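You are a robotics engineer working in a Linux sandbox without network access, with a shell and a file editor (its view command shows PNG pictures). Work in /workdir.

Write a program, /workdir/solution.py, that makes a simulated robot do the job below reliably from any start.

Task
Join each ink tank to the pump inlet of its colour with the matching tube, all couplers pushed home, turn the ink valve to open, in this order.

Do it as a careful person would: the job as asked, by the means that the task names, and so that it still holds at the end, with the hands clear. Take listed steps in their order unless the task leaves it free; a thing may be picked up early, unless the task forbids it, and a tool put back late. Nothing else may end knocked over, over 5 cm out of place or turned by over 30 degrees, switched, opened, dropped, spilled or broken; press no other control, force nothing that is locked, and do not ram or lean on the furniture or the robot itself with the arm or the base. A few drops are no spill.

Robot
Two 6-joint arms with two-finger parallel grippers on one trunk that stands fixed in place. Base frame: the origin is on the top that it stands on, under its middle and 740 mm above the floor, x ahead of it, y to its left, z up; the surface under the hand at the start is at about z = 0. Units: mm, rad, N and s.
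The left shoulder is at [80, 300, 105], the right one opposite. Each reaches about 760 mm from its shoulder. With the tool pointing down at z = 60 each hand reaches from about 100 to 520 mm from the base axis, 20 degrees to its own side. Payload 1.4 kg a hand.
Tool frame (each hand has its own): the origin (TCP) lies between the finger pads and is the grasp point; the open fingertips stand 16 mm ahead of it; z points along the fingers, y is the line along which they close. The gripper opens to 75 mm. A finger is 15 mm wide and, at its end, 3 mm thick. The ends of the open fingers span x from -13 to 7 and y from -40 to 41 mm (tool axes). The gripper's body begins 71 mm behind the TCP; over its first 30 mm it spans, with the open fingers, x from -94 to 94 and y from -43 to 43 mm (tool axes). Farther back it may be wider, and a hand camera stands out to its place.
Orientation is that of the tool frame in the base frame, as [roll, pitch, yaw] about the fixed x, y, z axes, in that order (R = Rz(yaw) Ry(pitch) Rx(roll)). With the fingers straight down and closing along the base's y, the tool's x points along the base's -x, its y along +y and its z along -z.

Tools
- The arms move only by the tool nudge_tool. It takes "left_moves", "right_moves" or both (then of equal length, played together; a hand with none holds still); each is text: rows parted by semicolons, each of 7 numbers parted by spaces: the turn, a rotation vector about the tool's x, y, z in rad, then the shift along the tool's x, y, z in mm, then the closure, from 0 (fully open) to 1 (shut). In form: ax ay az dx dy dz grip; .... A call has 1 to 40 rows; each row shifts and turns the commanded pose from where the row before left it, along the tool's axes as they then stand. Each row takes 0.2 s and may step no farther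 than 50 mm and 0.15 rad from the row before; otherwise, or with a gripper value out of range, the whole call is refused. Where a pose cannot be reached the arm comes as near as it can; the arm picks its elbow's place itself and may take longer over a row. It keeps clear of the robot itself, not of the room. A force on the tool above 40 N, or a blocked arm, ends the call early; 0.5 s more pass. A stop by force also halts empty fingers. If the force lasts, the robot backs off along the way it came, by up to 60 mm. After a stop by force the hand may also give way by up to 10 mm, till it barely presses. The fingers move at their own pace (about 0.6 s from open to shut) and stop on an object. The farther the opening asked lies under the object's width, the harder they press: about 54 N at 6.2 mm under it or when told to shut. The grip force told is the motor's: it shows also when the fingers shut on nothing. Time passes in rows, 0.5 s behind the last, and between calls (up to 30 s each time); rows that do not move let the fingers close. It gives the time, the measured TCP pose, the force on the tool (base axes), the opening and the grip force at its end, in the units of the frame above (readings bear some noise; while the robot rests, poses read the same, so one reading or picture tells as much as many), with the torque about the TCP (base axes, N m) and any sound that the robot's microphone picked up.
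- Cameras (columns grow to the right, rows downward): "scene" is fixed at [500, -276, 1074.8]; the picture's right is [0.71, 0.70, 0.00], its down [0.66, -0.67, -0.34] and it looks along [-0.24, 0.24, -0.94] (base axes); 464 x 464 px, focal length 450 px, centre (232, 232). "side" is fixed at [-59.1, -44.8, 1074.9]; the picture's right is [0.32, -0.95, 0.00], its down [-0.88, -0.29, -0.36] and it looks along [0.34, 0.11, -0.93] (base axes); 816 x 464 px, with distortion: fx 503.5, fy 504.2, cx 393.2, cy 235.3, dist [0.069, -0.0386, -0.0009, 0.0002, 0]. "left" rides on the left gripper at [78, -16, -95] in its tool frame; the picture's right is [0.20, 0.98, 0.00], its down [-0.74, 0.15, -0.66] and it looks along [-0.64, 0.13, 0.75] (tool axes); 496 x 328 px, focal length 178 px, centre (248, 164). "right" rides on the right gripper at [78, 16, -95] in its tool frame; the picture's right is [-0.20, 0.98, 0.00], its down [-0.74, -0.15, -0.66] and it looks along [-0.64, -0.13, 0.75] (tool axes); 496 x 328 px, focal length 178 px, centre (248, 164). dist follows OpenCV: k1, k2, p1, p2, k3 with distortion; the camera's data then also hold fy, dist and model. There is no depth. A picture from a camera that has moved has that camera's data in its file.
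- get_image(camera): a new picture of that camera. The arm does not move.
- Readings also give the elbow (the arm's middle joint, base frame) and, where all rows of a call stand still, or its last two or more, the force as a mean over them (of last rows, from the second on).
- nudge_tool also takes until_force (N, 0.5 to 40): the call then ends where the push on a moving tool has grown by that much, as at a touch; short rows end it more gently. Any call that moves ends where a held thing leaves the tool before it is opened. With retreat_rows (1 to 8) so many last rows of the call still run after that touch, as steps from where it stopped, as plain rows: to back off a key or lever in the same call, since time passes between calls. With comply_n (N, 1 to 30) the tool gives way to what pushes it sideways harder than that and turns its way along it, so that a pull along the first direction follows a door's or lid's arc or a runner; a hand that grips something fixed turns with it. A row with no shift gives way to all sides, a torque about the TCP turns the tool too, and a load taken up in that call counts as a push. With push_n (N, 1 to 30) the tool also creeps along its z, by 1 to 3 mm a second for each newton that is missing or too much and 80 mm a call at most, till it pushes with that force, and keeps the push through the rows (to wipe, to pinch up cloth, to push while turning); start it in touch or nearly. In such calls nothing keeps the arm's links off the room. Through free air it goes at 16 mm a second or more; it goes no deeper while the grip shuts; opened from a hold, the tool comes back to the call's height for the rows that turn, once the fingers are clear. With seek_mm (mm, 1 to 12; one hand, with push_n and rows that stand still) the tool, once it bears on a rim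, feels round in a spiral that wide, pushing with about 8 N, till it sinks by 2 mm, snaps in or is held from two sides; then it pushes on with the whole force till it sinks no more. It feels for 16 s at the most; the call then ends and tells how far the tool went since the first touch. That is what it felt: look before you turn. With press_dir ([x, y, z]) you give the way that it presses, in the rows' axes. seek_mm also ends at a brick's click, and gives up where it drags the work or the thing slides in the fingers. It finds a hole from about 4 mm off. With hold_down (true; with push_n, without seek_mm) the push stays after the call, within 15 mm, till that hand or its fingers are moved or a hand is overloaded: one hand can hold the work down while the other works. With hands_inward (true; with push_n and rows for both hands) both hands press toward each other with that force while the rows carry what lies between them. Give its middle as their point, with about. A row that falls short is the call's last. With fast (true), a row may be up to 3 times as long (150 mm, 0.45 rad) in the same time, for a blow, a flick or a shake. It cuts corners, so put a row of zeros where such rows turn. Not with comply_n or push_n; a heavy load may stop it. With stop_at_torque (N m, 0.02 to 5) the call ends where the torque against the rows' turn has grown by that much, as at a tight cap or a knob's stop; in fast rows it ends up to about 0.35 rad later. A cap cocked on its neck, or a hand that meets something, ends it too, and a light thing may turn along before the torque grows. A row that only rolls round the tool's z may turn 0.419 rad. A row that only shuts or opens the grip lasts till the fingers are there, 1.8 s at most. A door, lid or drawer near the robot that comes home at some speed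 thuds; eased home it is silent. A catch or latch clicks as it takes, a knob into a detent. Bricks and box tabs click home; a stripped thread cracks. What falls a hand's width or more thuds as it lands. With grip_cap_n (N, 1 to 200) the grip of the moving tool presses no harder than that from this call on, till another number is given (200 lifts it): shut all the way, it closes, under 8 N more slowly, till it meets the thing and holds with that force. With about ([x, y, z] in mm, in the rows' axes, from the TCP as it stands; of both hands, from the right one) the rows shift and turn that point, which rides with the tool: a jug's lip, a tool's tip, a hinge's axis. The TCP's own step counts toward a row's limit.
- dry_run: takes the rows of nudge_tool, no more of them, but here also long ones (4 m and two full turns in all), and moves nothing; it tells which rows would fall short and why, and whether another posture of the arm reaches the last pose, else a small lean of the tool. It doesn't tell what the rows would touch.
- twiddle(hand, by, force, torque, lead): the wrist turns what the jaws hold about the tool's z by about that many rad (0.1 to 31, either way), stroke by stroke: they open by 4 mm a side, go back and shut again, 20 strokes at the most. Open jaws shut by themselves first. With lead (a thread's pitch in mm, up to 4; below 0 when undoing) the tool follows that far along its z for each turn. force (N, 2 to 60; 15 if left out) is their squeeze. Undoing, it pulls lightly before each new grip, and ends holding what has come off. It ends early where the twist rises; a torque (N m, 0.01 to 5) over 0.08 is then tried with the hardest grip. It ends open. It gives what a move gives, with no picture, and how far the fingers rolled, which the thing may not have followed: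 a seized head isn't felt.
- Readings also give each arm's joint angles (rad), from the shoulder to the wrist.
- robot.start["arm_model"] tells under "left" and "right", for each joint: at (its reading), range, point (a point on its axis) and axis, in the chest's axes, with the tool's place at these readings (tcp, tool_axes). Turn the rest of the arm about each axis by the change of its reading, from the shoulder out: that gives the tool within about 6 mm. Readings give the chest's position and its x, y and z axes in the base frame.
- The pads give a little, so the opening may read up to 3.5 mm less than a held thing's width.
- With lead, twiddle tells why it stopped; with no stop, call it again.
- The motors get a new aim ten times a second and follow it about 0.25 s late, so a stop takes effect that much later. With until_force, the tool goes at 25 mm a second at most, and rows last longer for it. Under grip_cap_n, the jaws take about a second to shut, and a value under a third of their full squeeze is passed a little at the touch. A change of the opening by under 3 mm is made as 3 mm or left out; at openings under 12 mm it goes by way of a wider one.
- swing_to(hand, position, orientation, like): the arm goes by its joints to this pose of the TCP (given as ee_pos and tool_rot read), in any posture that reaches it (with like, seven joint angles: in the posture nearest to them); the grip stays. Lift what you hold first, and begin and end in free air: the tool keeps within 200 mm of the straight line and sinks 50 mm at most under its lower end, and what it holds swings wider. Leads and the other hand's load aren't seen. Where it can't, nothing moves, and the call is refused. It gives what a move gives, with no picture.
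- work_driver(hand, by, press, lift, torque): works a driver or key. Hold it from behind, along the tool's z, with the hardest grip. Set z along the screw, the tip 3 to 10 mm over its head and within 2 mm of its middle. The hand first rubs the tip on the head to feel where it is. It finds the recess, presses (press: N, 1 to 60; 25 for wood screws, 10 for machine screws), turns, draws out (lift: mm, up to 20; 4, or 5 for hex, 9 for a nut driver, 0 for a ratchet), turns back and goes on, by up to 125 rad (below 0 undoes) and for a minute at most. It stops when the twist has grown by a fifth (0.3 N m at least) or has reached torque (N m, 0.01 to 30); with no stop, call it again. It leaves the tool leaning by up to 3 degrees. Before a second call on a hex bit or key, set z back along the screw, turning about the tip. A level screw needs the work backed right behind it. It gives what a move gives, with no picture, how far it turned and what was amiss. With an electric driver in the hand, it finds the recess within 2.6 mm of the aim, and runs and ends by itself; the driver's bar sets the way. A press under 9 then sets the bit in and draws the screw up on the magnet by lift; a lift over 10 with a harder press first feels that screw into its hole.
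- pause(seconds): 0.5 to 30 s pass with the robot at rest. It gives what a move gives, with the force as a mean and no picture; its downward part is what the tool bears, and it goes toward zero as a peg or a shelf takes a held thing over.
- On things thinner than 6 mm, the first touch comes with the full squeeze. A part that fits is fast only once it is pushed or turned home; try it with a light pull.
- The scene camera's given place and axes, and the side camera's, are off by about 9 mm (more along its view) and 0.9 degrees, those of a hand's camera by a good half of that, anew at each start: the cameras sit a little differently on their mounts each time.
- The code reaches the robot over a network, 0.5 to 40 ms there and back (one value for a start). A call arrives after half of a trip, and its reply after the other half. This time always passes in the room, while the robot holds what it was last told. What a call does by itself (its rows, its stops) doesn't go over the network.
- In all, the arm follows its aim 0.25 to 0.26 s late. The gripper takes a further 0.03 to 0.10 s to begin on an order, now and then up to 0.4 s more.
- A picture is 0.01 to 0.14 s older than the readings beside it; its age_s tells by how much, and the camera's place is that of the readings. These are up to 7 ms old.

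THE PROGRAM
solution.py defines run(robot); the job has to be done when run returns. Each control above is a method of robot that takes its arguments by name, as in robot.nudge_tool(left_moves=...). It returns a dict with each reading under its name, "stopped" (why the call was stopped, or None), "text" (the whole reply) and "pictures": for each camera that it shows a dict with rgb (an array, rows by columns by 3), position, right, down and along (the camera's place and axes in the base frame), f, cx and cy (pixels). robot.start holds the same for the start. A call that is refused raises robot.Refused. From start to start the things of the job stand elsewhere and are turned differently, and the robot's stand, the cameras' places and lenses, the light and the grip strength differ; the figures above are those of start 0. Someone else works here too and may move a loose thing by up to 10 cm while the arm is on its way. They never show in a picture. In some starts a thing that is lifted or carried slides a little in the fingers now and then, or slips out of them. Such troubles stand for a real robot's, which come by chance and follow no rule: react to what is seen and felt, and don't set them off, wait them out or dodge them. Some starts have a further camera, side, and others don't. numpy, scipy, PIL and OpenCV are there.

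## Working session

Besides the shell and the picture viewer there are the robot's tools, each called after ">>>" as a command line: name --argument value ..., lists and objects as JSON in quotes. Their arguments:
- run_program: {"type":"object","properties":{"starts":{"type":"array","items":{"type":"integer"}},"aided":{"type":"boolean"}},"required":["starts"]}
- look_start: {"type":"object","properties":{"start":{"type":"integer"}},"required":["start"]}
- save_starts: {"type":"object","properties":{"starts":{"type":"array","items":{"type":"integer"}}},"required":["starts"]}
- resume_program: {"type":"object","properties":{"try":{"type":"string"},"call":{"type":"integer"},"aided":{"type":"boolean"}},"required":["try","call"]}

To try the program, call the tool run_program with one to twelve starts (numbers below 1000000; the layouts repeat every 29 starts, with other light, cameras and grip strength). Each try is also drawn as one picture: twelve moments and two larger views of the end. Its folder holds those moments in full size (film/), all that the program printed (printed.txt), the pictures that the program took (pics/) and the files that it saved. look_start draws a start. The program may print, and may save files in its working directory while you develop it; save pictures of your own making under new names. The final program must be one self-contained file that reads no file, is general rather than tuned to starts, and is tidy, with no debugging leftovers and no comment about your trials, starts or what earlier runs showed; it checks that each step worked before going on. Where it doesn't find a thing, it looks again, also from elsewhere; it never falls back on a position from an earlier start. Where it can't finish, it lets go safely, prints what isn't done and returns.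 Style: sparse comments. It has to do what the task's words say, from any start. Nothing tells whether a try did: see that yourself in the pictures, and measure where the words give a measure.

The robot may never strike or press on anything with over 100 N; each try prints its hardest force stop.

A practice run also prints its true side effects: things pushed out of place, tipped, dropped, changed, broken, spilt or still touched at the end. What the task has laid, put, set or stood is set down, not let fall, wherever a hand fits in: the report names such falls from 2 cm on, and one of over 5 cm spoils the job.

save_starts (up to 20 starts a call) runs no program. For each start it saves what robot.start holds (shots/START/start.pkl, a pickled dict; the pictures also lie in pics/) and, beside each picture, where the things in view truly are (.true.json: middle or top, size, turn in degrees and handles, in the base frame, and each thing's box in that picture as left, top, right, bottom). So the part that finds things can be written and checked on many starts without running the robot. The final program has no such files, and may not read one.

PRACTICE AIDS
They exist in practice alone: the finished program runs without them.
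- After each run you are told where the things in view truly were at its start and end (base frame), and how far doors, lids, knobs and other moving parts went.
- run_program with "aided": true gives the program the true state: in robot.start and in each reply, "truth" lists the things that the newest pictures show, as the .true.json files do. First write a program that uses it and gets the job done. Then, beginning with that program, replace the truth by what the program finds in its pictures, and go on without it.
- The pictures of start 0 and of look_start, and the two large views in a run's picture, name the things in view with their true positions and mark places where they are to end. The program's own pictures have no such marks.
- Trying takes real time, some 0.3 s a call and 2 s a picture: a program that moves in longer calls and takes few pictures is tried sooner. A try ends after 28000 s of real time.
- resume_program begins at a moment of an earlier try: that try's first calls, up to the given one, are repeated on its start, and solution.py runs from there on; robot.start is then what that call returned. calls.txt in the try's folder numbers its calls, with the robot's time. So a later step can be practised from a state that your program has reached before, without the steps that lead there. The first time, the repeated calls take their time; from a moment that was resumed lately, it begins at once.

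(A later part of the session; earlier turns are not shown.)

```bash
cd /workdir; cat src/c_coupler.py
```

```text
class Coupler:
    """Middle of the body, the axis from tail to nose, and the station along its tube."""

    def __init__(self, colour, centre, axis, quality=0.0):
        self.colour, self.centre, self.axis, self.quality = colour, np.asarray(centre, float), axis, quality
        self.sightings, self.station = [], 0.0

    @property
    def yaw(self):
        return np.arctan2(self.axis[1], self.axis[0])

    def at(self, along):
        return self.centre + np.multiply.outer(along, self.axis)

    def apart(self, other):
        return np.linalg.norm((self.centre - other.centre)[:2])

    def moved(self, t):
        return Coupler(self.colour, carry(t, self.centre), t[:3, :3] @ self.axis, self.quality)

    def nudged(self, step):
        return Coupler(self.colour, self.centre + step[:3], rot(step[3:6]) @ self.axis)

    def outline(self, view, ends, count):
        """Offsets from the centre, and normals in the picture, along the silhouette of a round part."""
        side = unit(np.cross(self.axis, view.camera[:3, 1]))
        angles = np.arange(48) * np.pi / 24
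        circle = np.outer(np.cos(angles), side) + np.outer(np.sin(angles), np.cross(side, self.axis))
        rims = np.vstack([along * self.axis + radius * circle for along, radius in ends])
        uv = view.project(self.centre + rims)
        hull = cv2.convexHull(uv.astype(np.float32), clockwise=False, returnPoints=False)[:, 0]
        hull = np.r_[hull, hull[0]]
        runs = np.diff(uv[hull], axis=0)
        marks = np.r_[0, np.cumsum(np.linalg.norm(runs, axis=1))]
        places = (np.arange(count) + 0.5) * marks[-1] / count
        offsets = np.stack([np.interp(places, marks, rims[hull, k]) for k in range(3)], -1)
        return offsets, unit(runs[np.searchsorted(marks, places) - 1][:, ::-1] * [1, -1]), uv[hull]


TABLE_LIMITS = (-340, -6, -620, 620)
BODY = ((-BODY_HALF, BODY_R), (BODY_HALF, BODY_R))
TAIL = ((TAIL_END, TAIL_R - 0.5), (-BODY_HALF, TAIL_R + 0.4))


def probe(view, centres, axes):
    """A function that reads a likeness at places along and beside each of these couplers."""
    sight = unit(centres - view.camera[:3, 3])
    across = unit(np.cross(axes, sight))
    slant = (axes * sight).sum(-1, keepdims=True)
    bulge = np.minimum(4.5 * abs(slant) / np.sqrt(1 - slant ** 2), 25)[..., None]

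    def mean(kind, alongs, sides, beyond=0):
        along, side = (np.ravel(g)[:, None] for g in np.meshgrid(alongs, sides))
        along = along + beyond * np.sign(along) * bulge
        uv = view.project(centres[:, None] + along * axes[:, None] + side * across[:, None])
        return (sample(view.map(kind), uv) * view.clear(uv, 0)).reshape(len(centres), len(sides), -1)

    return mean


def lying_score(view, colour, centres, axes):
    """How well a coupler of this colour, at each of these places, explains the picture."""
    mean = probe(view, centres, axes)
    body = mean(colour, (-11, -5, 0, 6, 12), (-5, 0, 5)).mean((1, 2))
    flanks = mean(colour, (-11, -4, 4, 11), (-10.5, 10.5)).mean((1, 2))
    ends = mean(colour, (-17.5, 17.5), (-6.5, 6.5), 1).mean((1, 2))
    tube = (mean(colour, (-27, -31, -35), (-1.5, 0, 1.5)).max(1) - mean(colour, (29, 33, 37), (0,))[:, 0]).mean(1)
    tail = (mean("white", (-18, -20), (-1.5, 1.5)) - mean("white", (18, 20), (-1.5, 1.5), 0.5)).mean((1, 2))
    return body - 0.7 * flanks - 0.4 * ends + 0.2 * tube + 0.2 * tail


def best_lying(view, colour, centre, yaws, along, across):
    yaw, ahead, aside = (np.ravel(g) for g in np.meshgrid(yaws, along, across))
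    axes = np.c_[np.cos(yaw), np.sin(yaw), 0 * yaw]
    centres = centre + ahead[:, None] * axes + aside[:, None] * np.cross(Z, axes)
    score = lying_score(view, colour, centres, axes)
    best = score.argmax()
    return Coupler(colour, centres[best], axes[best], score[best])


def fit_coupler(view, coupler, priors, reaches=(4, 2.5, 2)):
    """Fits the silhouettes of body and tail. The quality is the share of the body's that is seen."""
    colour = coupler.colour

    def body_edge(inner, outer):
        good = likeness(inner, colour) - likeness(outer, colour) > 0.45
        if colour == "black":
            good |= (likeness(inner, colour) > 0.5) & (outer[..., 2] > inner[..., 2] + 0.3)
        return good

    def tail_edge(inner, outer):
        return (likeness(inner, "neutral") > 0.5) & (likeness(outer, "white") < likeness(inner, "white") - 0.4)

    for reach in reaches:
        offsets, normals, _ = coupler.outline(view, BODY, 64)
        tail_offsets, tail_normals, tail_hull = coupler.outline(view, TAIL, 24)
        uv, tail_uv = view.project(coupler.centre + offsets), view.project(coupler.centre + tail_offsets)
        hull = tail_hull.astype(np.float32)
        usable = np.array([cv2.pointPolygonTest(hull, tuple(map(float, p)), True) < -1 for p in uv])
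        usable &= view.clear(uv)
        found, seen = view.edges(uv, normals, reach, body_edge, 2)
        found &= usable
        tail_found, tail_seen = view.edges(tail_uv, tail_normals, min(reach, 2.5), tail_edge, 1.5)
        tail_found &= (view.camera[:3, 3] - coupler.centre) @ coupler.axis > 0
        tail_found &= view.clear(tail_uv)
        offsets, normals, seen = (np.r_[a[found], b[tail_found]] for a, b in
                                  ((offsets, tail_offsets), (normals, tail_normals), (seen, tail_seen)))
        if len(offsets) < 12:
            return Coupler(colour, coupler.centre, coupler.axis)

        def misses(step):
            return ((view.project(coupler.centre + step[:3] + offsets @ rot(step[3:]).T) - seen) * normals).sum(1)

        def cost(step):
            return np.r_[softened(misses(step), reach / 4) / 0.6, priors(coupler.nudged(step)),
                         100 * step[3:] @ coupler.axis]

        step = least_squares(cost, np.zeros(6), x_scale=[1] * 3 + [0.03] * 3, max_nfev=12).x
        close = abs(misses(step)) < 0.9
        coupler = coupler.nudged(step)
    coupler.quality = close[:found.sum()].sum() / max(usable.sum(), 40)
    return coupler


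def on_table(coupler):
    return [(coupler.centre[2] - BODY_R) / 1.2, coupler.axis[2] / 0.04]


def lying_couplers(view, colour, limits):
    """The couplers of a colour that lie within limits (x0, x1, y0, y1) on the table."""
    x, y = np.arange(limits[0], limits[1], 1.5), np.arange(limits[2], limits[3], 1.5)
    grid = np.stack(np.meshgrid(x, y, BODY_R, indexing="ij"), -1)[:, :, 0]
    uv = view.project(grid)
    eye = view.camera[:3, 3]
    near = (np.linalg.norm(grid - eye, axis=-1) < 380) & ((grid - eye) @ view.camera[:3, 2] > 40)
    blobs = cv2.GaussianBlur(sample(view.map(colour), uv) * view.clear(uv, 0) * near, (0, 0), 3)
    blobs = blobs - 0.5 * cv2.GaussianBlur(blobs, (0, 0), 10)
    peaks = np.argwhere((blobs == cv2.dilate(blobs, np.ones((9, 9)))) & (blobs > 0.42))
    found = []
    for peak in sorted(map(tuple, peaks), key=lambda p: -blobs[p])[:10]:
        rough = best_lying(view, colour, grid[peak], np.arange(24) * np.pi / 12, np.arange(-9, 10, 3), (-2, 0, 2))
        rough = best_lying(view, colour, rough.centre, rough.yaw + np.arange(-3, 4) * 0.06,
                           np.arange(-2, 3), (-1, 0, 1))
        if rough.quality < 0.6:
            continue
        coupler = fit_coupler(view, rough, on_table, (2.5, 2))
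        if coupler.quality > 0.35 and coupler.axis @ rough.axis > 0.92 and coupler.apart(rough) < 10:
            coupler.quality *= rough.quality
            found.append(coupler)
    return distinct(found)


def distinct(couplers):
    kept = []
    for coupler in sorted(couplers, key=lambda c: -c.quality):
        if all(coupler.apart(other) > 14 for other in kept):
            kept.append(coupler)
    return kept


def fused(sightings, start):
    """One coupler from (eye, fit, error) sightings, each of which tells directions but hardly range."""
    eyes, errors = np.array([s[0] for s in sightings]), np.array([s[2] for s in sightings])[:, None]
    sights = unit(np.array([s[1].centre for s in sightings]) - eyes)
    normals = np.cross(sights, [s[1].axis for s in sightings])

    def cost(step):
        trial = start.nudged(step)
        misses = np.c_[np.cross(trial.centre - eyes, sights), 40 * normals @ trial.axis] / errors
        return np.r_[softened(misses.ravel(), 2), softened(np.array(on_table(trial)), 1.2),
                     100 * step[3:] @ start.axis]

    coupler = start.nudged(least_squares(cost, np.zeros(6), x_scale=[1] * 3 + [0.03] * 3, max_nfev=15).x)
    coupler.sightings, coupler.quality = sightings, sum(s[1].quality for s in sightings)
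    return coupler


def nose_first(views, coupler):
    """How much better the views fit the coupler as it is than turned end for end."""
    centres, both = np.tile(coupler.centre, (2, 1)), np.array([coupler.axis, -coupler.axis])
    leads = [-np.diff(lying_score(view, coupler.colour, centres, both))[0] for view in views]
    lead = np.average(leads, weights=[np.linalg.norm(view.camera[:3, 3] - coupler.centre) ** -2 for view in views])
    behind, ahead = (len(trace(views, Coupler(coupler.colour, coupler.centre, axis), 48)) for axis in both)
    return lead + 0.03 * (behind - ahead)


def find_couplers(views, colour):
    """The loose couplers of a colour that the views show, the surest first."""
    fits = [(view.camera[:3, 3], fit) for view in views for fit in lying_couplers(view, colour, TABLE_LIMITS)]
    found = []
    for best in distinct([fit for _, fit in fits]):
        group = [(eye, fit, 0.6 + np.linalg.norm(fit.centre - eye) / 200) for eye, fit in fits
                 if fit.apart(best) < 14 and abs(fit.axis @ best.axis) > 0.9]
        coupler = fused(group, best)
        if coupler.quality > 0.6:
            coupler.axis = coupler.axis * (1 if nose_first(views, coupler) > 0 else -1)
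            found.append(coupler)
    return distinct(found)


def refit(view, coupler):
    """The coupler as a closer view shows it, or None if it is not there."""
    def near(trial):
        return np.r_[(trial.centre - coupler.centre) / 3, (trial.axis - coupler.axis) / 0.05]

    fit = fit_coupler(view, coupler, near, (6, 4, 2.5, 2))
    note('   refit', cs(fit))  #dbg
    if fit.quality < 0.3:
        return None
    earlier = [(eye, seen, max(error, 1.2)) for eye, seen, error in coupler.sightings]
    return fused(earlier + [(view.camera[:3, 3], fit, 0.3)], fit)


def refit_piece(view, piece):
    """A length of tube as a closer view shows it, or None if it is not there."""
    turn, aside = (np.ravel(g) for g in np.meshgrid(np.arange(-0.3, 0.31, 0.1), np.arange(-24, 24.1)))
    centres, axes = piece.centre + np.outer(aside, np.cross(Z, piece.axis)), rot(np.outer(turn, Z)) @ piece.axis
    mean, alongs = probe(view, centres, axes), np.arange(-9, 10, 3)
    score = mean(piece.colour, alongs, (-1.5, 0, 1.5)).mean((1, 2)) - mean(piece.colour, alongs, (-7, 7)).mean((1, 2))
    good = score - abs(aside) / 150 > (score - abs(aside) / 150).max() - 0.03
    if score.max() < 0.4:
        return None
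    return Coupler(piece.colour, centres[good].mean(0), unit(axes[good].mean(0)), score.max())


def seated(colour, socket, depth=HOME_DEPTH):
    return Coupler(colour, socket_at(socket) + X * (depth - NOSE_END), X)


def standing_out(views, colour, socket):
    """How far the socket's coupler stands out from home, or None if none is seen in it."""
    home, outs, scores = seated(colour, socket), np.arange(-3, 10, 0.5), []
    for view in views:
        sight = home.at(-BODY_HALF) - view.camera[:3, 3]
        if np.linalg.norm(sight) > 290 or abs(unit(sight)[0]) > 0.8 or not view.clear(view.project(home.at(-outs - 16))).all():
            continue
        mean = probe(view, home.at(-outs), np.tile(X, (len(outs), 1)))
        body, shoulder = mean(colour, (-12, -9, -6), (-5.5, 0, 5.5)), mean(colour, (-16.5,), (-6.5, 6.5), 1)
        tail, around = mean("white", (-16, -18, -20), (-1.5, 1.5)), mean("white", (-11, -9, -25, -27), (-1.5, 1.5))
        first, second = (body, shoulder) if colour == "white" else (tail, around)
        scores.append((first.mean((1, 2)) - second.mean((1, 2))) * (body.mean((1, 2)) > 0.6))
    scores = [score for score in scores if score.max() > 0.5]
    if not scores:
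        return None
    score = np.mean(scores, 0)
    # A white body merges with its white tail, and so looks longer.
    return outs[score > score.max() - 0.1].mean() - 3 * (colour == "white")


def lever_bearing(view):
    """Where the valve's lever points from its hub, or None if that is not plain."""
    offsets = lattice(np.arange(-70, 31), np.arange(-70, 31), (0,))[:, :, 0]
    uv = view.project(HUB + offsets)
    clear, red = view.clear(uv), sample(view.tones, uv)[..., 0]
    if clear.mean() < 0.5:
        return None
    low, high = np.percentile(red[clear], (40, 97))
    mask = (clear & (red > (low + high) / 2)).astype(np.uint8)
    labels = cv2.connectedComponents(mask)[1]
    lever = labels == np.bincount(labels.ravel(), mask.ravel()).argmax()
    if high - low < 0.5 or not clear[cv2.dilate(lever.astype(np.uint8), np.ones((5, 5))) > 0].all():
        return None
    points = offsets[lever]
    along = np.linalg.eigh(np.cov(points.T))[1][:, -1]
    along *= np.sign(along @ points.mean(0))
    for _ in range(3):
        ends = [points[abs(points @ along - radius) < 6] for radius in (22, 40)]
        if min(map(len, ends)) < 50:
            return None
        along = unit(ends[0].mean(0) + ends[1].mean(0))
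    if unit(ends[1].mean(0) - ends[0].mean(0)) @ along < 0.985:
        return None
    return bearing_of(along)


def held_contour(eye, centres, axes, opening):
    """Edges of held couplers in the tool frame: points, tangents, and which of them show.

    In order: rear rim (24), foot of the tail (9), far rim (9), sides (6).
    """
    centres, axes = centres[:, None], axes[:, None]
    top = unit(np.cross(np.cross(axes, eye - centres), axes))
    side = np.cross(axes, top)

    def arc(along, radius, angles):
        cos, sin = np.cos(angles)[:, None], np.sin(angles)[:, None]
        return centres + along * axes + radius * (cos * top + sin * side), cos * side - sin * top

    height = ((eye - centres) * top).sum(-1, keepdims=True)
    graze = np.minimum(BODY_R / height, 1)
    flanks = [(centres + np.array([-7, 0, 7])[:, None] * axes + BODY_R * (graze * top + s * np.sqrt(1 - graze ** 2) * side),
               axes.repeat(3, 1)) for s in (1, -1)]
    parts = [arc(-BODY_HALF, BODY_R, np.arange(24) * np.pi / 12), arc(-BODY_HALF, TAIL_R, np.linspace(-1.5, 1.5, 9)),
             arc(BODY_HALF, BODY_R, np.linspace(-1.1, 1.1, 9))] + flanks
    points, tangents = (np.concatenate([p[k] for p in parts], 1) for k in (0, 1))
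    share = (FINGER_FRONT - eye[0]) / (points[..., :1] - eye[0])
    crossing = eye + share * (points - eye)
    shown = (share[..., 0] > 1) | (abs(crossing[..., 1]) < opening / 2 - 0.7) | (crossing[..., 2] > FINGERTIP[2])
    rim = (points - eye) * (((centres - eye) * axes).sum(-1, keepdims=True) - BODY_HALF) / ((points - eye) * axes).sum(-1, keepdims=True)
    apart = np.linalg.norm(eye + rim - centres + BODY_HALF * axes, axis=-1) > BODY_R + 1.2
    shown[:, :33] = True
    shown[:, 33:] &= apart[:, 33:]
    return points, tangents, shown


def fit_held(view, held, spread):
    """Finds the coupler between the fingers (tool frame), within about spread (mm, rad) of held."""
    eye, smooth = view.mount[:3, 3], cv2.GaussianBlur(view.rgb, (0, 0), 0.5)

    def pictured(centres, axes):
        points, tangents, shown = held_contour(eye, centres, axes, view.opening)
        uv = view.project(points, view.mount)
        return uv, unit(view.project(points + 0.1 * tangents, view.mount) - uv)[..., ::-1] * [1, -1], shown

    def strength(centres, axes):
        uv, normals, shown = pictured(centres, axes)
        a, b = sample(smooth, uv + 0.7 * normals), sample(smooth, uv - 0.7 * normals)
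        contrast = np.linalg.norm(a - b, axis=-1) / ((a + b).mean(-1) + 30)
        return contrast / (contrast + 0.12), shown

    up = np.cross(Y, held.axis)
    steps = np.stack(np.meshgrid(*(np.arange(-n, n + 0.01, d) for n, d in
                                   ((2.5 * spread[0], 2.0), (2, 0.5), (2.5 * spread[0], 0.5)))), -1).reshape(-1, 3)
    centres = held.centre * [1, 0, 1] + steps @ np.array([held.axis, Y, up])
    score = strength(centres, np.tile(held.axis, (len(steps), 1)))[0][:, :33].mean(1)
    rear = centres[np.argmax(score - 0.004 * (steps ** 2 / [spread[0] ** 2, 1, spread[0] ** 2]).sum(1))] - BODY_HALF * held.axis
    turns = np.arange(-3 * spread[1], 3 * spread[1], 0.008)
    axes = rot(np.outer(turns, Y)) @ held.axis
    score, shown = (part[:, 33:] for part in strength(rear + BODY_HALF * axes, axes))
    axis = axes[np.argmax((score * shown).sum(1) / (shown.sum(1) + 1) - 0.01 * (turns / spread[1]) ** 2)]
    found = Coupler(held.colour, rear + BODY_HALF * axis, axis)

    for reach in (1.5, 1.0):
        uv, normals, shown = (part[0] for part in pictured(found.centre[None], found.axis[None]))
        good, seen = view.edges(uv, normals, reach, lambda inner, outer: 1, 1.5)
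        good &= shown

        def misses(step):
            trial = found.nudged(step)
            return ((pictured(trial.centre[None], trial.axis[None])[0][0] - seen) * normals).sum(1)

        def cost(step):
            trial = found.nudged(step)
            return np.r_[softened(misses(step)[good], 0.4) / 0.4, trial.centre[1], trial.axis[1] / 0.012,
                         (trial.centre - held.centre) / spread[0], (trial.axis - held.axis) / spread[1], 100 * step[3:] @ found.axis]

        step = least_squares(cost, np.zeros(6), x_scale=[1] * 3 + [0.03] * 3, max_nfev=10).x
        close = good & (abs(misses(step)) < 0.6)
        found = found.nudged(step)
    found.quality = close.sum() / shown.sum()
    return found


STRIDE = 8.0
BENDS = np.array([(r * np.cos(a), r * np.sin(a)) for r, n in ((0, 1), (0.13, 6), (0.28, 8), (0.45, 8))
                  for a in np.arange(n) * 2 * np.pi / n])


def support(views, colour, points):
    """From -1 to 1: how well the views agree that a tube of this colour passes each point."""
    votes, weights = 0, 1.0
    for view in views:
        near = np.clip((420 - np.linalg.norm(points - view.camera[:3, 3], axis=-1)) / 200, 0, 1)
        if near.any():
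            uv = view.project(points)
            weight = near * view.clear(uv)
            votes, weights = votes + weight * (2 * sample(view.ridges(colour), uv) - 1), weights + weight
    return votes / weights + np.zeros(points.shape[:-1])


def trace(views, coupler, length):
    """Follows the tube from a coupler's tail by a beam search, as far as it is seen."""
    paths, ways, scores = coupler.at(np.array([[TAIL_END]])), -coupler.axis[None], np.zeros(1)
    weight = 1 / 200 if coupler.centre[2] > SOCKET_Z / 2 else 1 / 50
    for _ in range(int(length / STRIDE)):
        aside = unit(np.cross(ways, Z))
        ends = paths[:, -1:] + STRIDE * unit(ways[:, None] + BENDS @ np.stack([aside, np.cross(aside, ways)], 1))
        ends[..., 2] = np.maximum(ends[..., 2], TUBE_R)
        strain = 2 * (BENDS ** 2).sum(1) + weight * (ends[..., 2] - TUBE_R) + np.maximum(ends[..., 2] - 55, 0) / 40
        gains = scores[:, None] + support(views, coupler.colour, ends) - strain
        order = np.argsort(-gains.ravel())
        cells = np.round(ends.reshape(-1, 3)[order] / 2.5) @ (1, 1e3, 1e6)
        parent, bend = np.divmod(order[np.sort(np.unique(cells, return_index=True)[1])[:120]], len(BENDS))
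        ways, scores = unit(ends[parent, bend] - paths[parent, -1]), gains[parent, bend]
        paths = np.concatenate([paths[parent], ends[parent, bend, None]], 1)
    sure = np.cumsum(support(views, coupler.colour, paths[0, 1:]) - 0.15)
    return paths[0, :np.argmax(np.r_[0, sure]) + 1]


def is_plugged(views, colour, socket):
    return len(trace(views, seated(colour, socket), 40)) > 1


def last_way(coupler, run):
    """The level direction in which a run from this coupler ends."""
    return unit((run[-1] - np.r_[[coupler.centre], run][-4:][0]) * [1, 1, 0])


def bridge(ends, runs):
    """A bow that fills the unseen stretch between the runs from a tube's two ends."""
    missing = TUBE_LENGTH - STRIDE * (sum(map(len, runs)) - 2)
    (a, way_a), (b, way_b) = ((run[-1], last_way(end, run)) for end, run in zip(ends, runs))
    t = np.linspace(0, 1, 24)[:, None]
    bows = [(1 - t) ** 3 * a + 3 * t * (1 - t) * ((1 - t) * (a + h * way_a) + t * (b + h * way_b)) + t ** 3 * b
            for h in np.linspace(0, missing, 30)]
    return min(bows, key=lambda bow: abs(np.linalg.norm(np.diff(bow, axis=0), axis=1).sum() - missing))


class Tube:
    """A tube's two couplers, plugged ones first, and its line from one to the other. An unseen coupler is guessed."""

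    def __init__(self, views, plugged, loose):
        self.plugged, self.loose, self.ends = plugged, loose, plugged + loose
        self.colour = self.ends[0].colour
        runs = [trace(views, end, TUBE_LENGTH / len(self.ends)) for end in self.ends]
        if len(runs) == 2:
            short, long = np.argsort([len(run) for run in runs])
            if len(runs[short]) + 3 < len(runs[long]):
                runs[long] = trace(views, self.ends[long], TUBE_LENGTH - STRIDE * (len(runs[short]) + 1))
            line, length = np.r_[runs[0], bridge(self.ends, runs), runs[1][::-1]], TUBE_LENGTH
        else:
            line, length, way = runs[0], STRIDE * (len(runs[0]) - 1), last_way(self.ends[0], runs[0])
            self.ends.append(Coupler(self.colour, line[-1] * [1, 1, 0] - TAIL_END * way + BODY_R * Z, way))
        self.stations = np.linspace(0, length, int(length / 4) + 1)
        self.line = resampled(line, len(self.stations))
        self.ends[1].station = TUBE_LENGTH

    def pieces(self):
        """Short lengths of the tube that lie on or near the table."""
        for k in range(5, len(self.line) - 5, 4):
            if self.line[k, 2] < 22:
                piece = Coupler(self.colour, self.line[k], unit((self.line[k + 2] - self.line[k - 2]) * [1, 1, 0]))
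                piece.centre, piece.station = np.r_[piece.centre[:2], max(TUBE_R, piece.centre[2] - 6)], self.stations[k]
                yield piece


class Scene:
    """The tubes as a set of views shows them, and as balls that are in the hand's way."""

    def __init__(self, views, panel):
        self.tubes, balls = [], [np.zeros((0, 7))]
        for number, colour in enumerate(COLOURS):
            plugged = [seated(colour, i) for i in panel.sockets(colour) if i in panel.plugged]
            loose = find_couplers(views, colour)[:2 - len(plugged)] if len(plugged) < 2 else []
            if plugged + loose:
                tube = Tube(views, plugged, loose)
                self.tubes.append(tube)
                parts = [(end.at(np.arange(-9.0, 10, 4.5)), BODY_R, end.station) for end in tube.ends]
                for points, *facts in parts + [(tube.line, TUBE_R, tube.stations)]:
                    balls.append(np.column_stack([points, *np.broadcast_arrays(*facts, number, len(plugged), points[:, 0])[:4]]))
        balls = np.vstack(balls)
        self.points, (self.radii, self.stations, self.numbers, self.anchors) = balls[:, :3], balls[:, 3:].T

    def near(self, part, reach=np.inf):
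        """Marks the balls of a coupler's or piece's own tube, up to so far along it."""
        return (self.numbers == COLOURS.index(part.colour)) & (abs(self.stations - part.station) < reach)

    def obstruction(self, tool, skip):
        """How far above this pose the hand, coming down, would be held up by what is not skipped."""
        hand = carry(tool, HAND)
        hand = hand[hand[:, 2] < 75]
        near = ~skip & np.all((self.points > hand.min(0) - 9) & (self.points < hand.max(0) + 9) | (Z > 0), 1)
        points, radii = self.points[near], self.radii[near, None]
        rise = np.sqrt(np.clip((radii + 1) ** 2 - flat_gaps(points, hand) ** 2, 0, radii ** 2))
        return np.max((points[:, 2:] + rise - hand[:, 2])[rise > 0], initial=0)

    def pinning(self, coupler):
        """2 if lifting the coupler may hook a plugged tube, 1 if it would lift some other tube, else 0."""
        others = ~self.near(coupler)
        points, anchored, own = self.points[others], self.anchors[others] > 0, self.points[self.near(coupler, 110)]
        close = flat_gaps(points, coupler.at(np.arange(-34.0, 29, 4))).min(1) < 13
        over = ((flat_gaps(points, own) < 5) & (points[:, 2:] > own[:, 2] + 4)).any(1)
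        return 2 if (close & anchored).any() else int((over & anchored | close & (points[:, 2] > 9)).any())

    def crowding(self, coupler, skip):
        """About the number of tubes that pass close by or over a coupler, or each of an array of them."""
        marks = coupler.at(np.array([-22.0, -8, 6]))
        gaps = flat_gaps(marks, self.points[~skip]).reshape(*marks.shape[:-1], (~skip).sum()).min(0)
        return np.exp(-(gaps / 24) ** 2).sum(-1) / 10
```

```bash
cd /workdir; grep -E "STEP|Trying|LOST|refused|not done|pinched|dragged" runs/028_start6/out.txt | cut -c1-220; tail -30 runs/028_start6/out.txt | cut -c1-260
```

```text
[48] STEP drag left black [-237.7  -22.7    3. ] yaw 101 pit 0.0 q 0.00 to False [0.1 3.1] black [-360.    17.3    3. ] yaw 100 pit 0.0 q 0.00 t 42.5
[55]   pinched 4.1 2.1
[56]   dragged 4.1 2.5
[81] STEP drag left green [-232.1 -280.4    3. ] yaw 45 pit -0.0 q 0.00 to False [0.5 3.1] green [-280.  -240.4    3. ] yaw 37 pit 0.0 q 0.00 t 89.7
[88]   pinched 4.8 0.4
[112] STEP drag right yellow [-281.7 -147.8    3. ] yaw -129 pit -0.0 q 0.00 to False [0.1 3.1] yellow [-380.  -207.8    3. ] yaw -107 pit 0.0 q 0.00 t 149.6
[119]   pinched 4.1 1.0
[120]   dragged 4.1 1.3
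[144] STEP plug left white [-72.1  41.4   7.2] yaw -22 pit -0.1 q 3.60 to -180.0 [0.7 0. ] white [-75.   20.    7.5] yaw 41 pit 0.0 q 0.00 t 194.7
[189] STEP plug left white [-104.7    4.4    7.5] yaw 58 pit -0.3 q 2.60 to -60.0 [0.6 0. ] white [-104.7    4.4    7.5] yaw 58 pit -0.3 q 2.60 t 250.1
[234] STEP drag left magenta [-121.5  250.1    3. ] yaw 17 pit 0.0 q 0.00 to False [0.1 0. ] magenta [-200.   290.1    3. ] yaw -20 pit 0.0 q 0.00 t 294.1
[241]   pinched 4.3 0.0
[265] STEP plug right green [ -66.7 -295.8    7.5] yaw -12 pit -0.1 q 4.29 to -100.0 [0.7 0. ] green [ -80.6 -300.     7.5] yaw -43 pit 0.0 q 0.00 t 348.2
[296] STEP shift right green [-118.5 -291.5    7.8] yaw -64 pit 0.1 q 3.75 to False [0.5 0. ] green [-145.  -220.     7.5] yaw -67 pit 0.0 q 0.00 t 386.5
[318] STEP plug left green [-141.8 -219.1    7.5] yaw -67 pit 0.2 q 3.34 to -240.0 [0.7 0. ] green [-141.8 -219.1    7.5] yaw -67 pit 0.2 q 3.34 t 337.2
[370] STEP plug left yellow [-228.7 -141.5    7.6] yaw 16 pit -0.5 q 3.24 to -20.0 [0.6 0. ] yellow [-195.  -216.6    7.5] yaw -83 pit 0.0 q 0.00 t 469.2
[402] STEP shift right yellow [-195.8 -213.9    7.6] yaw -87 pit 0.1 q 2.58 to False [-0.2  0. ] yellow [-125.  -260.     7.5] yaw -64 pit 0.0 q 0.00 t 526.0
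[443] STEP drag left yellow [-172.7 -129.7    3. ] yaw -66 pit 0.0 q 0.00 to False [0.5 0. ] yellow [-160.   110.3    3. ] yaw -86 pit 0.0 q 0.00 t 576.3
[450]   pinched 4.1 1.7
[451]   dragged 4.1 2.2
[462] STEP shift left yellow [-181.8   14.4    7.8] yaw -122 pit 0.1 q 2.94 to False [0.5 0. ] yellow [-105.  -260.     7.5] yaw -57 pit 0.0 q 0.00 t 604.6
[495] STEP shift right yellow [-105.7 -255.2    8.3] yaw -68 pit -1.4 q 4.08 to False [0.5 3.1] yellow [-225.  -160.     7.5] yaw -91 pit 0.0 q 0.00 t 651.1
[528] STEP drag left yellow [-216.   -86.3    3. ] yaw -94 pit 0.0 q 0.00 to False [0.1 0. ] yellow [-140.    93.7    3. ] yaw -111 pit 0.0 q 0.00 t 697.2
[535]   pinched 4.8 0.4
[559] STEP shift right yellow [-220.8 -160.     7.6] yaw -97 pit -0.1 q 3.31 to False [0.5 3.1] yellow [-225.  -100.     7.5] yaw -95 pit 0.0 q 0.00 t 737.5
[593] STEP drag left yellow [-212.4  -28.8    3. ] yaw -100 pit 0.0 q 0.00 to False [0.1 0. ] yellow [-140.    91.2    3. ] yaw -117 pit 0.0 q 0.00 t 782.3
[599]   pinched 4.1 0.8
[600]   dragged 4.1 0.4
[625] STEP shift left yellow [-190.4   18.3    7.8] yaw -129 pit 0.4 q 4.11 to False [0.5 0. ] yellow [-225.   -80.     7.5] yaw -99 pit 0.0 q 0.00 t 817.7
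[659] STEP drag left yellow [-208.5  -24.     3. ] yaw -103 pit 0.0 q 0.00 to False [0.1 0. ] yellow [-200.   16.    3.] yaw -102 pit 0.0 q 0.00 t 867.7
[666]   pinched 4.1 0.1
[691] STEP shift left yellow [-221.9  -80.7    8.1] yaw -108 pit -0.4 q 3.29 to False [0.7 0. ] yellow [ -85.  -280.     7.5] yaw -57 pit 0.0 q 0.00 t 913.5
[724] STEP plug right yellow [ -89.6 -265.4    7.6] yaw -67 pit -0.6 q 2.14 to -300.0 [0.7 0. ] yellow [ -89.6 -265.4    7.6] yaw -67 pit -0.6 q 2.14 t 975.0
[768] STEP drag left magenta [-121.4  249.9    3. ] yaw 17 pit 0.0 q 0.00 to False [0.1 0. ] magenta [-200.   289.9    3. ] yaw -21 pit 0.0 q 0.00 t 1031.1
[775]   pinched 4.8 0.7
[799] STEP drag right cyan [-235.2  182.5    3. ] yaw 94 pit 0.0 q 0.00 to False [0.7 0. ] cyan [-360.    22.5    3. ] yaw 130 pit 0.0 q 0.00 t 1070.0
[827] STEP plug left cyan [-80.4 154.5   7.5] yaw -1 pit -0.2 q 2.17 to 60.0 [0.6 0. ] cyan [-75.  206.7   7.5] yaw 39 pit 0.0 q 0.00 t 1107.8
[880] STEP plug left cyan [-70.3 200.3   7.5] yaw 36 pit -0.2 q 1.31 to 300.0 [0.7 0. ] cyan [-70.3 200.3   7.5] yaw 36 pit -0.2 q 1.31 t 1160.0
[925] STEP drag left magenta [-121.7  250.8    3. ] yaw 16 pit 0.0 q 0.00 to False [0.1 0. ] magenta [-200.   290.8    3. ] yaw -21 pit 0.0 q 0.00 t 1218.8
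[932]   pinched 4.6 0.0
[957] STEP drag left magenta [-121.6  250.2    3. ] yaw 15 pit 0.0 q 0.00 to False [0.1 0. ] magenta [-200.   290.2    3. ] yaw -22 pit 0.0 q 0.00 t 1260.0
[963]   pinched 4.1 0.7
[988] STEP plug left black [-178.7  -14.5    7.3] yaw -26 pit -0.7 q 1.92 to 240.0 [0.7 0. ] black [-172.2   40.     7.5] yaw -73 pit 0.0 q 0.00 t 1300.6
[1020] STEP plug left black [-187.1   42.     7.5] yaw -90 pit -0.0 q 3.21 to 100.0 [0.7 0. ] black [-187.1   42.     7.5] yaw -90 pit -0.0 q 3.21 t 1353.9
[1072] STEP plug left magenta [-98.5 322.7   7.6] yaw 15 pit -0.0 q 2.80 to 180.0 [0.7 0. ] magenta [-81.2  60.    7.5] yaw -42 pit 0.0 q 0.00 t 1408.2
[1139] STEP drag left magenta [-94.1 157.8   3. ] yaw 80 pit 0.0 q 0.00 to False [0.7 0. ] magenta [-220.   117.8    3. ] yaw 29 pit 0.0 q 0.00 t 1487.4
[1174] STEP drag left magenta [-124.7  105.3    3. ] yaw 18 pit -0.0 q 0.00 to False [0.7 0. ] magenta [-140.    45.3    3. ] yaw 19 pit 0.0 q 0.00 t 1536.3
[1180]   pinched 3.8 1.0
[1181]   dragged 4.3 2.1
[1214] STEP drag left magenta [-93.5 145.9   3. ] yaw 28 pit 0.0 q 0.00 to False [0.1 0. ] magenta [-200.   285.9    3. ] yaw -42 pit 0.0 q 0.00 t 1588.2
[1221]   pinched 4.3 0.1
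[1246] STEP drag left magenta [-79.3 154.4   3. ] yaw 24 pit 0.0 q 0.00 to False [0.5 0. ] magenta [-220.   354.4    3. ] yaw -53 pit 0.0 q 0.00 t 1629.6
[1252]   pinched 4.6 0.1
[1277] STEP drag left magenta [-81.1 159.4   3. ] yaw 17 pit 0.0 q 0.00 to False [0.5 0. ] magenta [-240.    79.4    3. ] yaw 25 pit 0.0 q 0.00 t 1669.9
[1284]   pinched 3.8 2.1
[1285]   dragged 3.6 1.8
[1315] LOST 0
[1321] LOST 3
[1322] STEP plug left magenta [-66.4 110.1   7.4] yaw -2 pit -0.1 q 3.86 to 20.0 [0.6 0. ] magenta [-66.4 110.1   7.4] yaw -2 pit -0.1 q 3.86 t 1741.5
[1376] STEP drag left black [-135.6   75.1    5.7] yaw -45 pit -0.0 q 0.00 to False [0.1 0. ] black [-200.   315.1    3. ] yaw -82 pit 0.0 q 0.00 t 1790.7
[1416] STEP drag left cyan [-167.4   56.     3. ] yaw 93 pit -0.0 q 0.00 to False [0.1 3.1] cyan [-140.   16.    3.] yaw 108 pit 0.0 q 0.00 t 1841.6
[1422]   pinched 4.1 0.5
[1455] STEP drag left cyan [-167.5   58.     3. ] yaw 102 pit 0.0 q 0.00 to False [0.1 3.1] cyan [-140.   18.    3.] yaw 116 pit 0.0 q 0.00 t 1891.6
[1461]   pinched 3.8 2.0
[1462]   dragged 3.8 2.6
[1495] STEP drag left black [-133.9   77.2    5.5] yaw -47 pit 0.0 q 0.00 to False [0.1 0. ] black [-220.   317.2    3. ] yaw -78 pit 0.0 q 0.00 t 1945.5
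[1501]   pinched 5.3 8.6
[1535] STEP drag left black [-172.8  154.9    3. ] yaw -49 pit 0.0 q 0.00 to False [0.5 0. ] black [-180.   334.9    3. ] yaw -71 pit 0.0 q 0.00 t 1999.6
[1542]   pinched 3.8 0.7
[1566] STEP drag right cyan [-105.   144.9    3. ] yaw 34 pit 0.0 q 0.00 to False [0.7 0. ] cyan [-220.   -75.1    3. ] yaw 64 pit 0.0 q 0.00 t 2052.3
[1573]   pinched 4.8 0.2
[1599] STEP drag left black [-177.5  199.1    3. ] yaw -131 pit -0.0 q 0.00 to False [0.1 3.1] black [-140.   399.1    3. ] yaw -155 pit 0.0 q 0.00 t 2093.0
[1605]   pinched 5.0 0.0
[1633] STEP drag right cyan [-105.2  144.8    3. ] yaw 34 pit 0.0 q 0.00 to False [0.7 0. ] cyan [-220.   -75.2    3. ] yaw 64 pit 0.0 q 0.00 t 2138.2
[1640]   pinched 4.1 0.5
[1666] STEP drag left black [-151.2  132.3    3. ] yaw -59 pit -0.0 q 0.00 to False [0.5 0. ] black [-200.   312.3    3. ] yaw -69 pit 0.0 q 0.00 t 2185.1
[1672]   pinched 6.2 7.6
[1673]   dragged 5.8 12.5
[1705] LOST 2
[1711] LOST 5
[1712] STEP plug left cyan [-184.1  328.3    7.6] yaw 73 pit -0.2 q 2.33 to 300.0 [0.7 0. ] cyan [-184.1  328.3    7.6] yaw 73 pit -0.2 q 2.33 t 2250.0
[1758] STEP shift left black [-158.4  252.1    7.6] yaw -78 pit -0.1 q 3.13 to False [0.5 0. ] black [-145.    60.     7.5] yaw -62 pit 0.0 q 0.00 t 2297.8
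[1795] STEP plug left black [-147.8   62.7    7.5] yaw -61 pit 0.0 q 4.76 to 100.0 [0.7 0. ] black [-147.8   62.7    7.5] yaw -61 pit 0.0 q 4.76 t 2364.9
[1840] STEP plug left magenta [-137.7  227.1    7.5] yaw 68 pit -0.0 q 1.48 to 180.0 [0.7 0. ] magenta [-75.   60.    7.5] yaw -39 pit 0.0 q 0.00 t 2410.6
[1896] STEP drag left magenta [-70.1 212.8  15.9] yaw 77 pit -0.0 q 0.00 to False [0.1 0. ] magenta [-160.   352.8    3. ] yaw 19 pit 0.0 q 0.00 t 2480.4
[1838]  option magenta [-63.2 186.    7.5] yaw -32 pit -0.1 q 3.81 to 20.0 cost 117 pin 2 []
[1840] STEP plug left magenta [-137.7  227.1    7.5] yaw 68 pit -0.0 q 1.48 to 180.0 [0.7 0. ] magenta [-75.   60.    7.5] yaw -39 pit 0.0 q 0.00 t 2410.6
[1842]    refit magenta [-136.6  228.     6. ] yaw 68 pit 1.0 q 0.64
[1842]   pre 45 magenta [-137.   226.6    6.8] yaw 68 pit 0.1 q 2.11 [ 3.2 -1.1  0.8]
[1844]    refit magenta [-137.   226.8    6.6] yaw 68 pit 1.7 q 0.48
[1844]   pre 20 magenta [-137.   226.8    6.7] yaw 68 pit 0.1 q 2.59 [ 3.9 -0.8  1. ]
[1845]   at [ 3.4 -1.5  0.1 -0.3 -0.8 -0. ] [0.1, -0.9, 0.3]
[1846]   at [ 1.1 -0.3  0.3 -0.3 -0.7  0. ] [1.1, -2.2, 0.6]
[1847]   closed 13.4 [ 1.5 -0.4  0.3 -0.4 -0.8  0. ]
[1850]   held magenta [-4.5  0.  15.8] yaw -180 pit 42.0 q 0.00 -> magenta [-4.5  1.7 14.5] yaw -179 pit 37.2 q 0.40 13.2
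[1852]   held magenta [-4.5  0.  15.8] yaw -180 pit 42.0 q 0.00 -> magenta [-6.8 -0.3 16.6] yaw 180 pit 40.7 q 0.56 13.2
[1856]    touch [0. 0.] [ 1.2 -0.8] [-0.8 -2.  -0.7]
[1857]     push 5 [ 1.4 -1.6  1. ] [-2.8  0.3 -1.1 -0.  -0.  -0.1] 
[1858]     push 11 [ 4.8 -0.9  1.9] [-5.4 -0.2 -2.8  0.   0.1 -0. ] 
[1859]     seen [ 3.  -0.1  0.5]
[1860]     push 16 [7.3 0.2 1.4] [-14.   -0.7   1.2  -0.    0.    0. ] 
[1861]     push 20 [12.5  0.3  1.9] [-17.   -1.1   2.2  -0.   -0.    0. ] SNAP
[1862]     push 12 [12.   0.1  1.4] [-10.5  -0.3   0.8   0.   -0.    0. ] SNAP
[1863]     push 0 [ 9.6 -0.9  0.1] [ 1.5 -0.9 -1.2  0.  -0.   0.1] SNAP
[1873]  option magenta [-23.5 213.9   7.4] yaw 169 pit 0.0 q 1.24 to 20.0 cost -971 pin 2 []
[1894]  option magenta [-23.3 215.2   7.5] yaw -22 pit 0.7 q 1.02 to 20.0 cost -954 pin 2 []
[1894]   berth -226 293.7804878048781
[1896] STEP drag left magenta [-70.1 212.8  15.9] yaw 77 pit -0.0 q 0.00 to False [0.1 0. ] magenta [-160.   352.8    3. ] yaw 19 pit 0.0 q 0.00 t 2480.4
[1898]   pre 45 magenta [-68.2 212.4  15.9] yaw 89 pit 0.0 q 0.52 [ 5.  -0.8  1.1]
[1902] TROUBLE the magenta tube is not where it was seen
[1910]  option magenta [-33.  242.9   7.4] yaw 23 pit -0.9 q 2.08 to 20.0 cost -954 pin 2 []
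[1958]  option magenta [-80.6 131.6   7.5] yaw -119 pit -0.0 q 0.69 to 20.0 cost -968 pin 2 []
[1979]  option magenta [-34.  244.6   7.5] yaw 17 pit -0.0 q 0.63 to 20.0 cost -958 pin 2 []
[2002] FAILED these tubes are not joined: magenta
[2003] END 3523 cpu 248 MB 341
```

```bash
cd /workdir; cat tr.py; python3 tr.py 028_start6 "(0,780)"; cp v/a.png v/a1.png; python3 tr.py 028_start6 "(760,1420)"; cp v/a.png v/a2.png; python3 -c "
from PIL import Image
for n in ('a1','a2'): print(Image.open('/workdir/v/%s.png'%n).size)"
```

```text
from mock import *
COL=dict(black=(0,0,0),cyan=(255,200,0),magenta=(255,0,255),yellow=(0,220,255),white=(255,255,255),green=(0,160,0))
cc=lambda c:(c.colour,c.centre,c.axis)
def as_plan(p,step=None):
    return dict(tubes=[(t.colour,t.line,[cc(e) for e in t.ends],len(t.plugged),len(t.loose)) for t in p.scene.tubes],daring=p.daring,step=step and (step.kind,step.arm.name,cc(step.part),cc(step.spot),step.socket),feet=p.feet)
def plan(P,title='',k=0.6):
    W,H=int(1100*k),int(440*k)
    im=np.full((H,W,3),175,np.uint8); f=lambda p:(int((550-p[1])*k),int((25-p[0])*k)); g=lambda p:(int((550-p[1])*k),int(H-3-p[2]*k))
    cv2.line(im,f((0,333)),f((0,-333)),(60,60,60),1); cv2.line(im,(0,H-1),(W,H-1),(0,0,0),1); cv2.line(im,(0,0),(0,H),(0,0,0),1)
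    for ft in P['feet']: cv2.circle(im,f(ft),int(40*k),(90,90,90),-1)
    for c,line,ends,npl,nl in P['tubes']:
        cv2.polylines(im,[np.array([f(q) for q in line])],False,COL[c],max(2,int(4*k)),cv2.LINE_AA); cv2.polylines(im,[np.array([g(q) for q in line])],False,COL[c],1)
        for i,e in enumerate(ends):
            e=Coupler(*e)
            if i>=npl+nl: cv2.circle(im,f(e.centre),6,COL[c],1); continue
            cv2.line(im,f(e.at(-9)),f(e.at(9)),COL[c],int(13*k)); cv2.line(im,f(e.at(14)),f(e.at(25)),(90,90,90),2)
    st=P['step']
    if st:
        for e,col in ((st[2],(0,0,255)),(st[3],(255,0,0))):
            e=Coupler(*e); cv2.arrowedLine(im,f(e.at(-14)),f(e.at(25)),col,1,tipLength=.3)
        title+=f" {st[0]} {st[1]} {st[2][0]} {SOCKET_Y[st[4]] if st[4] is not None else ''}"
    cv2.putText(im,title+f" d{P['daring']}",(3,11),0,.42,(0,0,200),1)
    return im
if __name__=='__main__':
    L=pickle.load(open(f'runs/{sys.argv[1]}/log.pkl','rb')); a,b=(eval(sys.argv[2]) if len(sys.argv)>2 else (0,1e9))
    ims=[plan(p,str(e['n'])) for e in L for p in e.get('plans',[]) if a<=e['n']<=b]
    mont(ims,3,'v/a.png')
(1980, 2112)
(1980, 2112)
```

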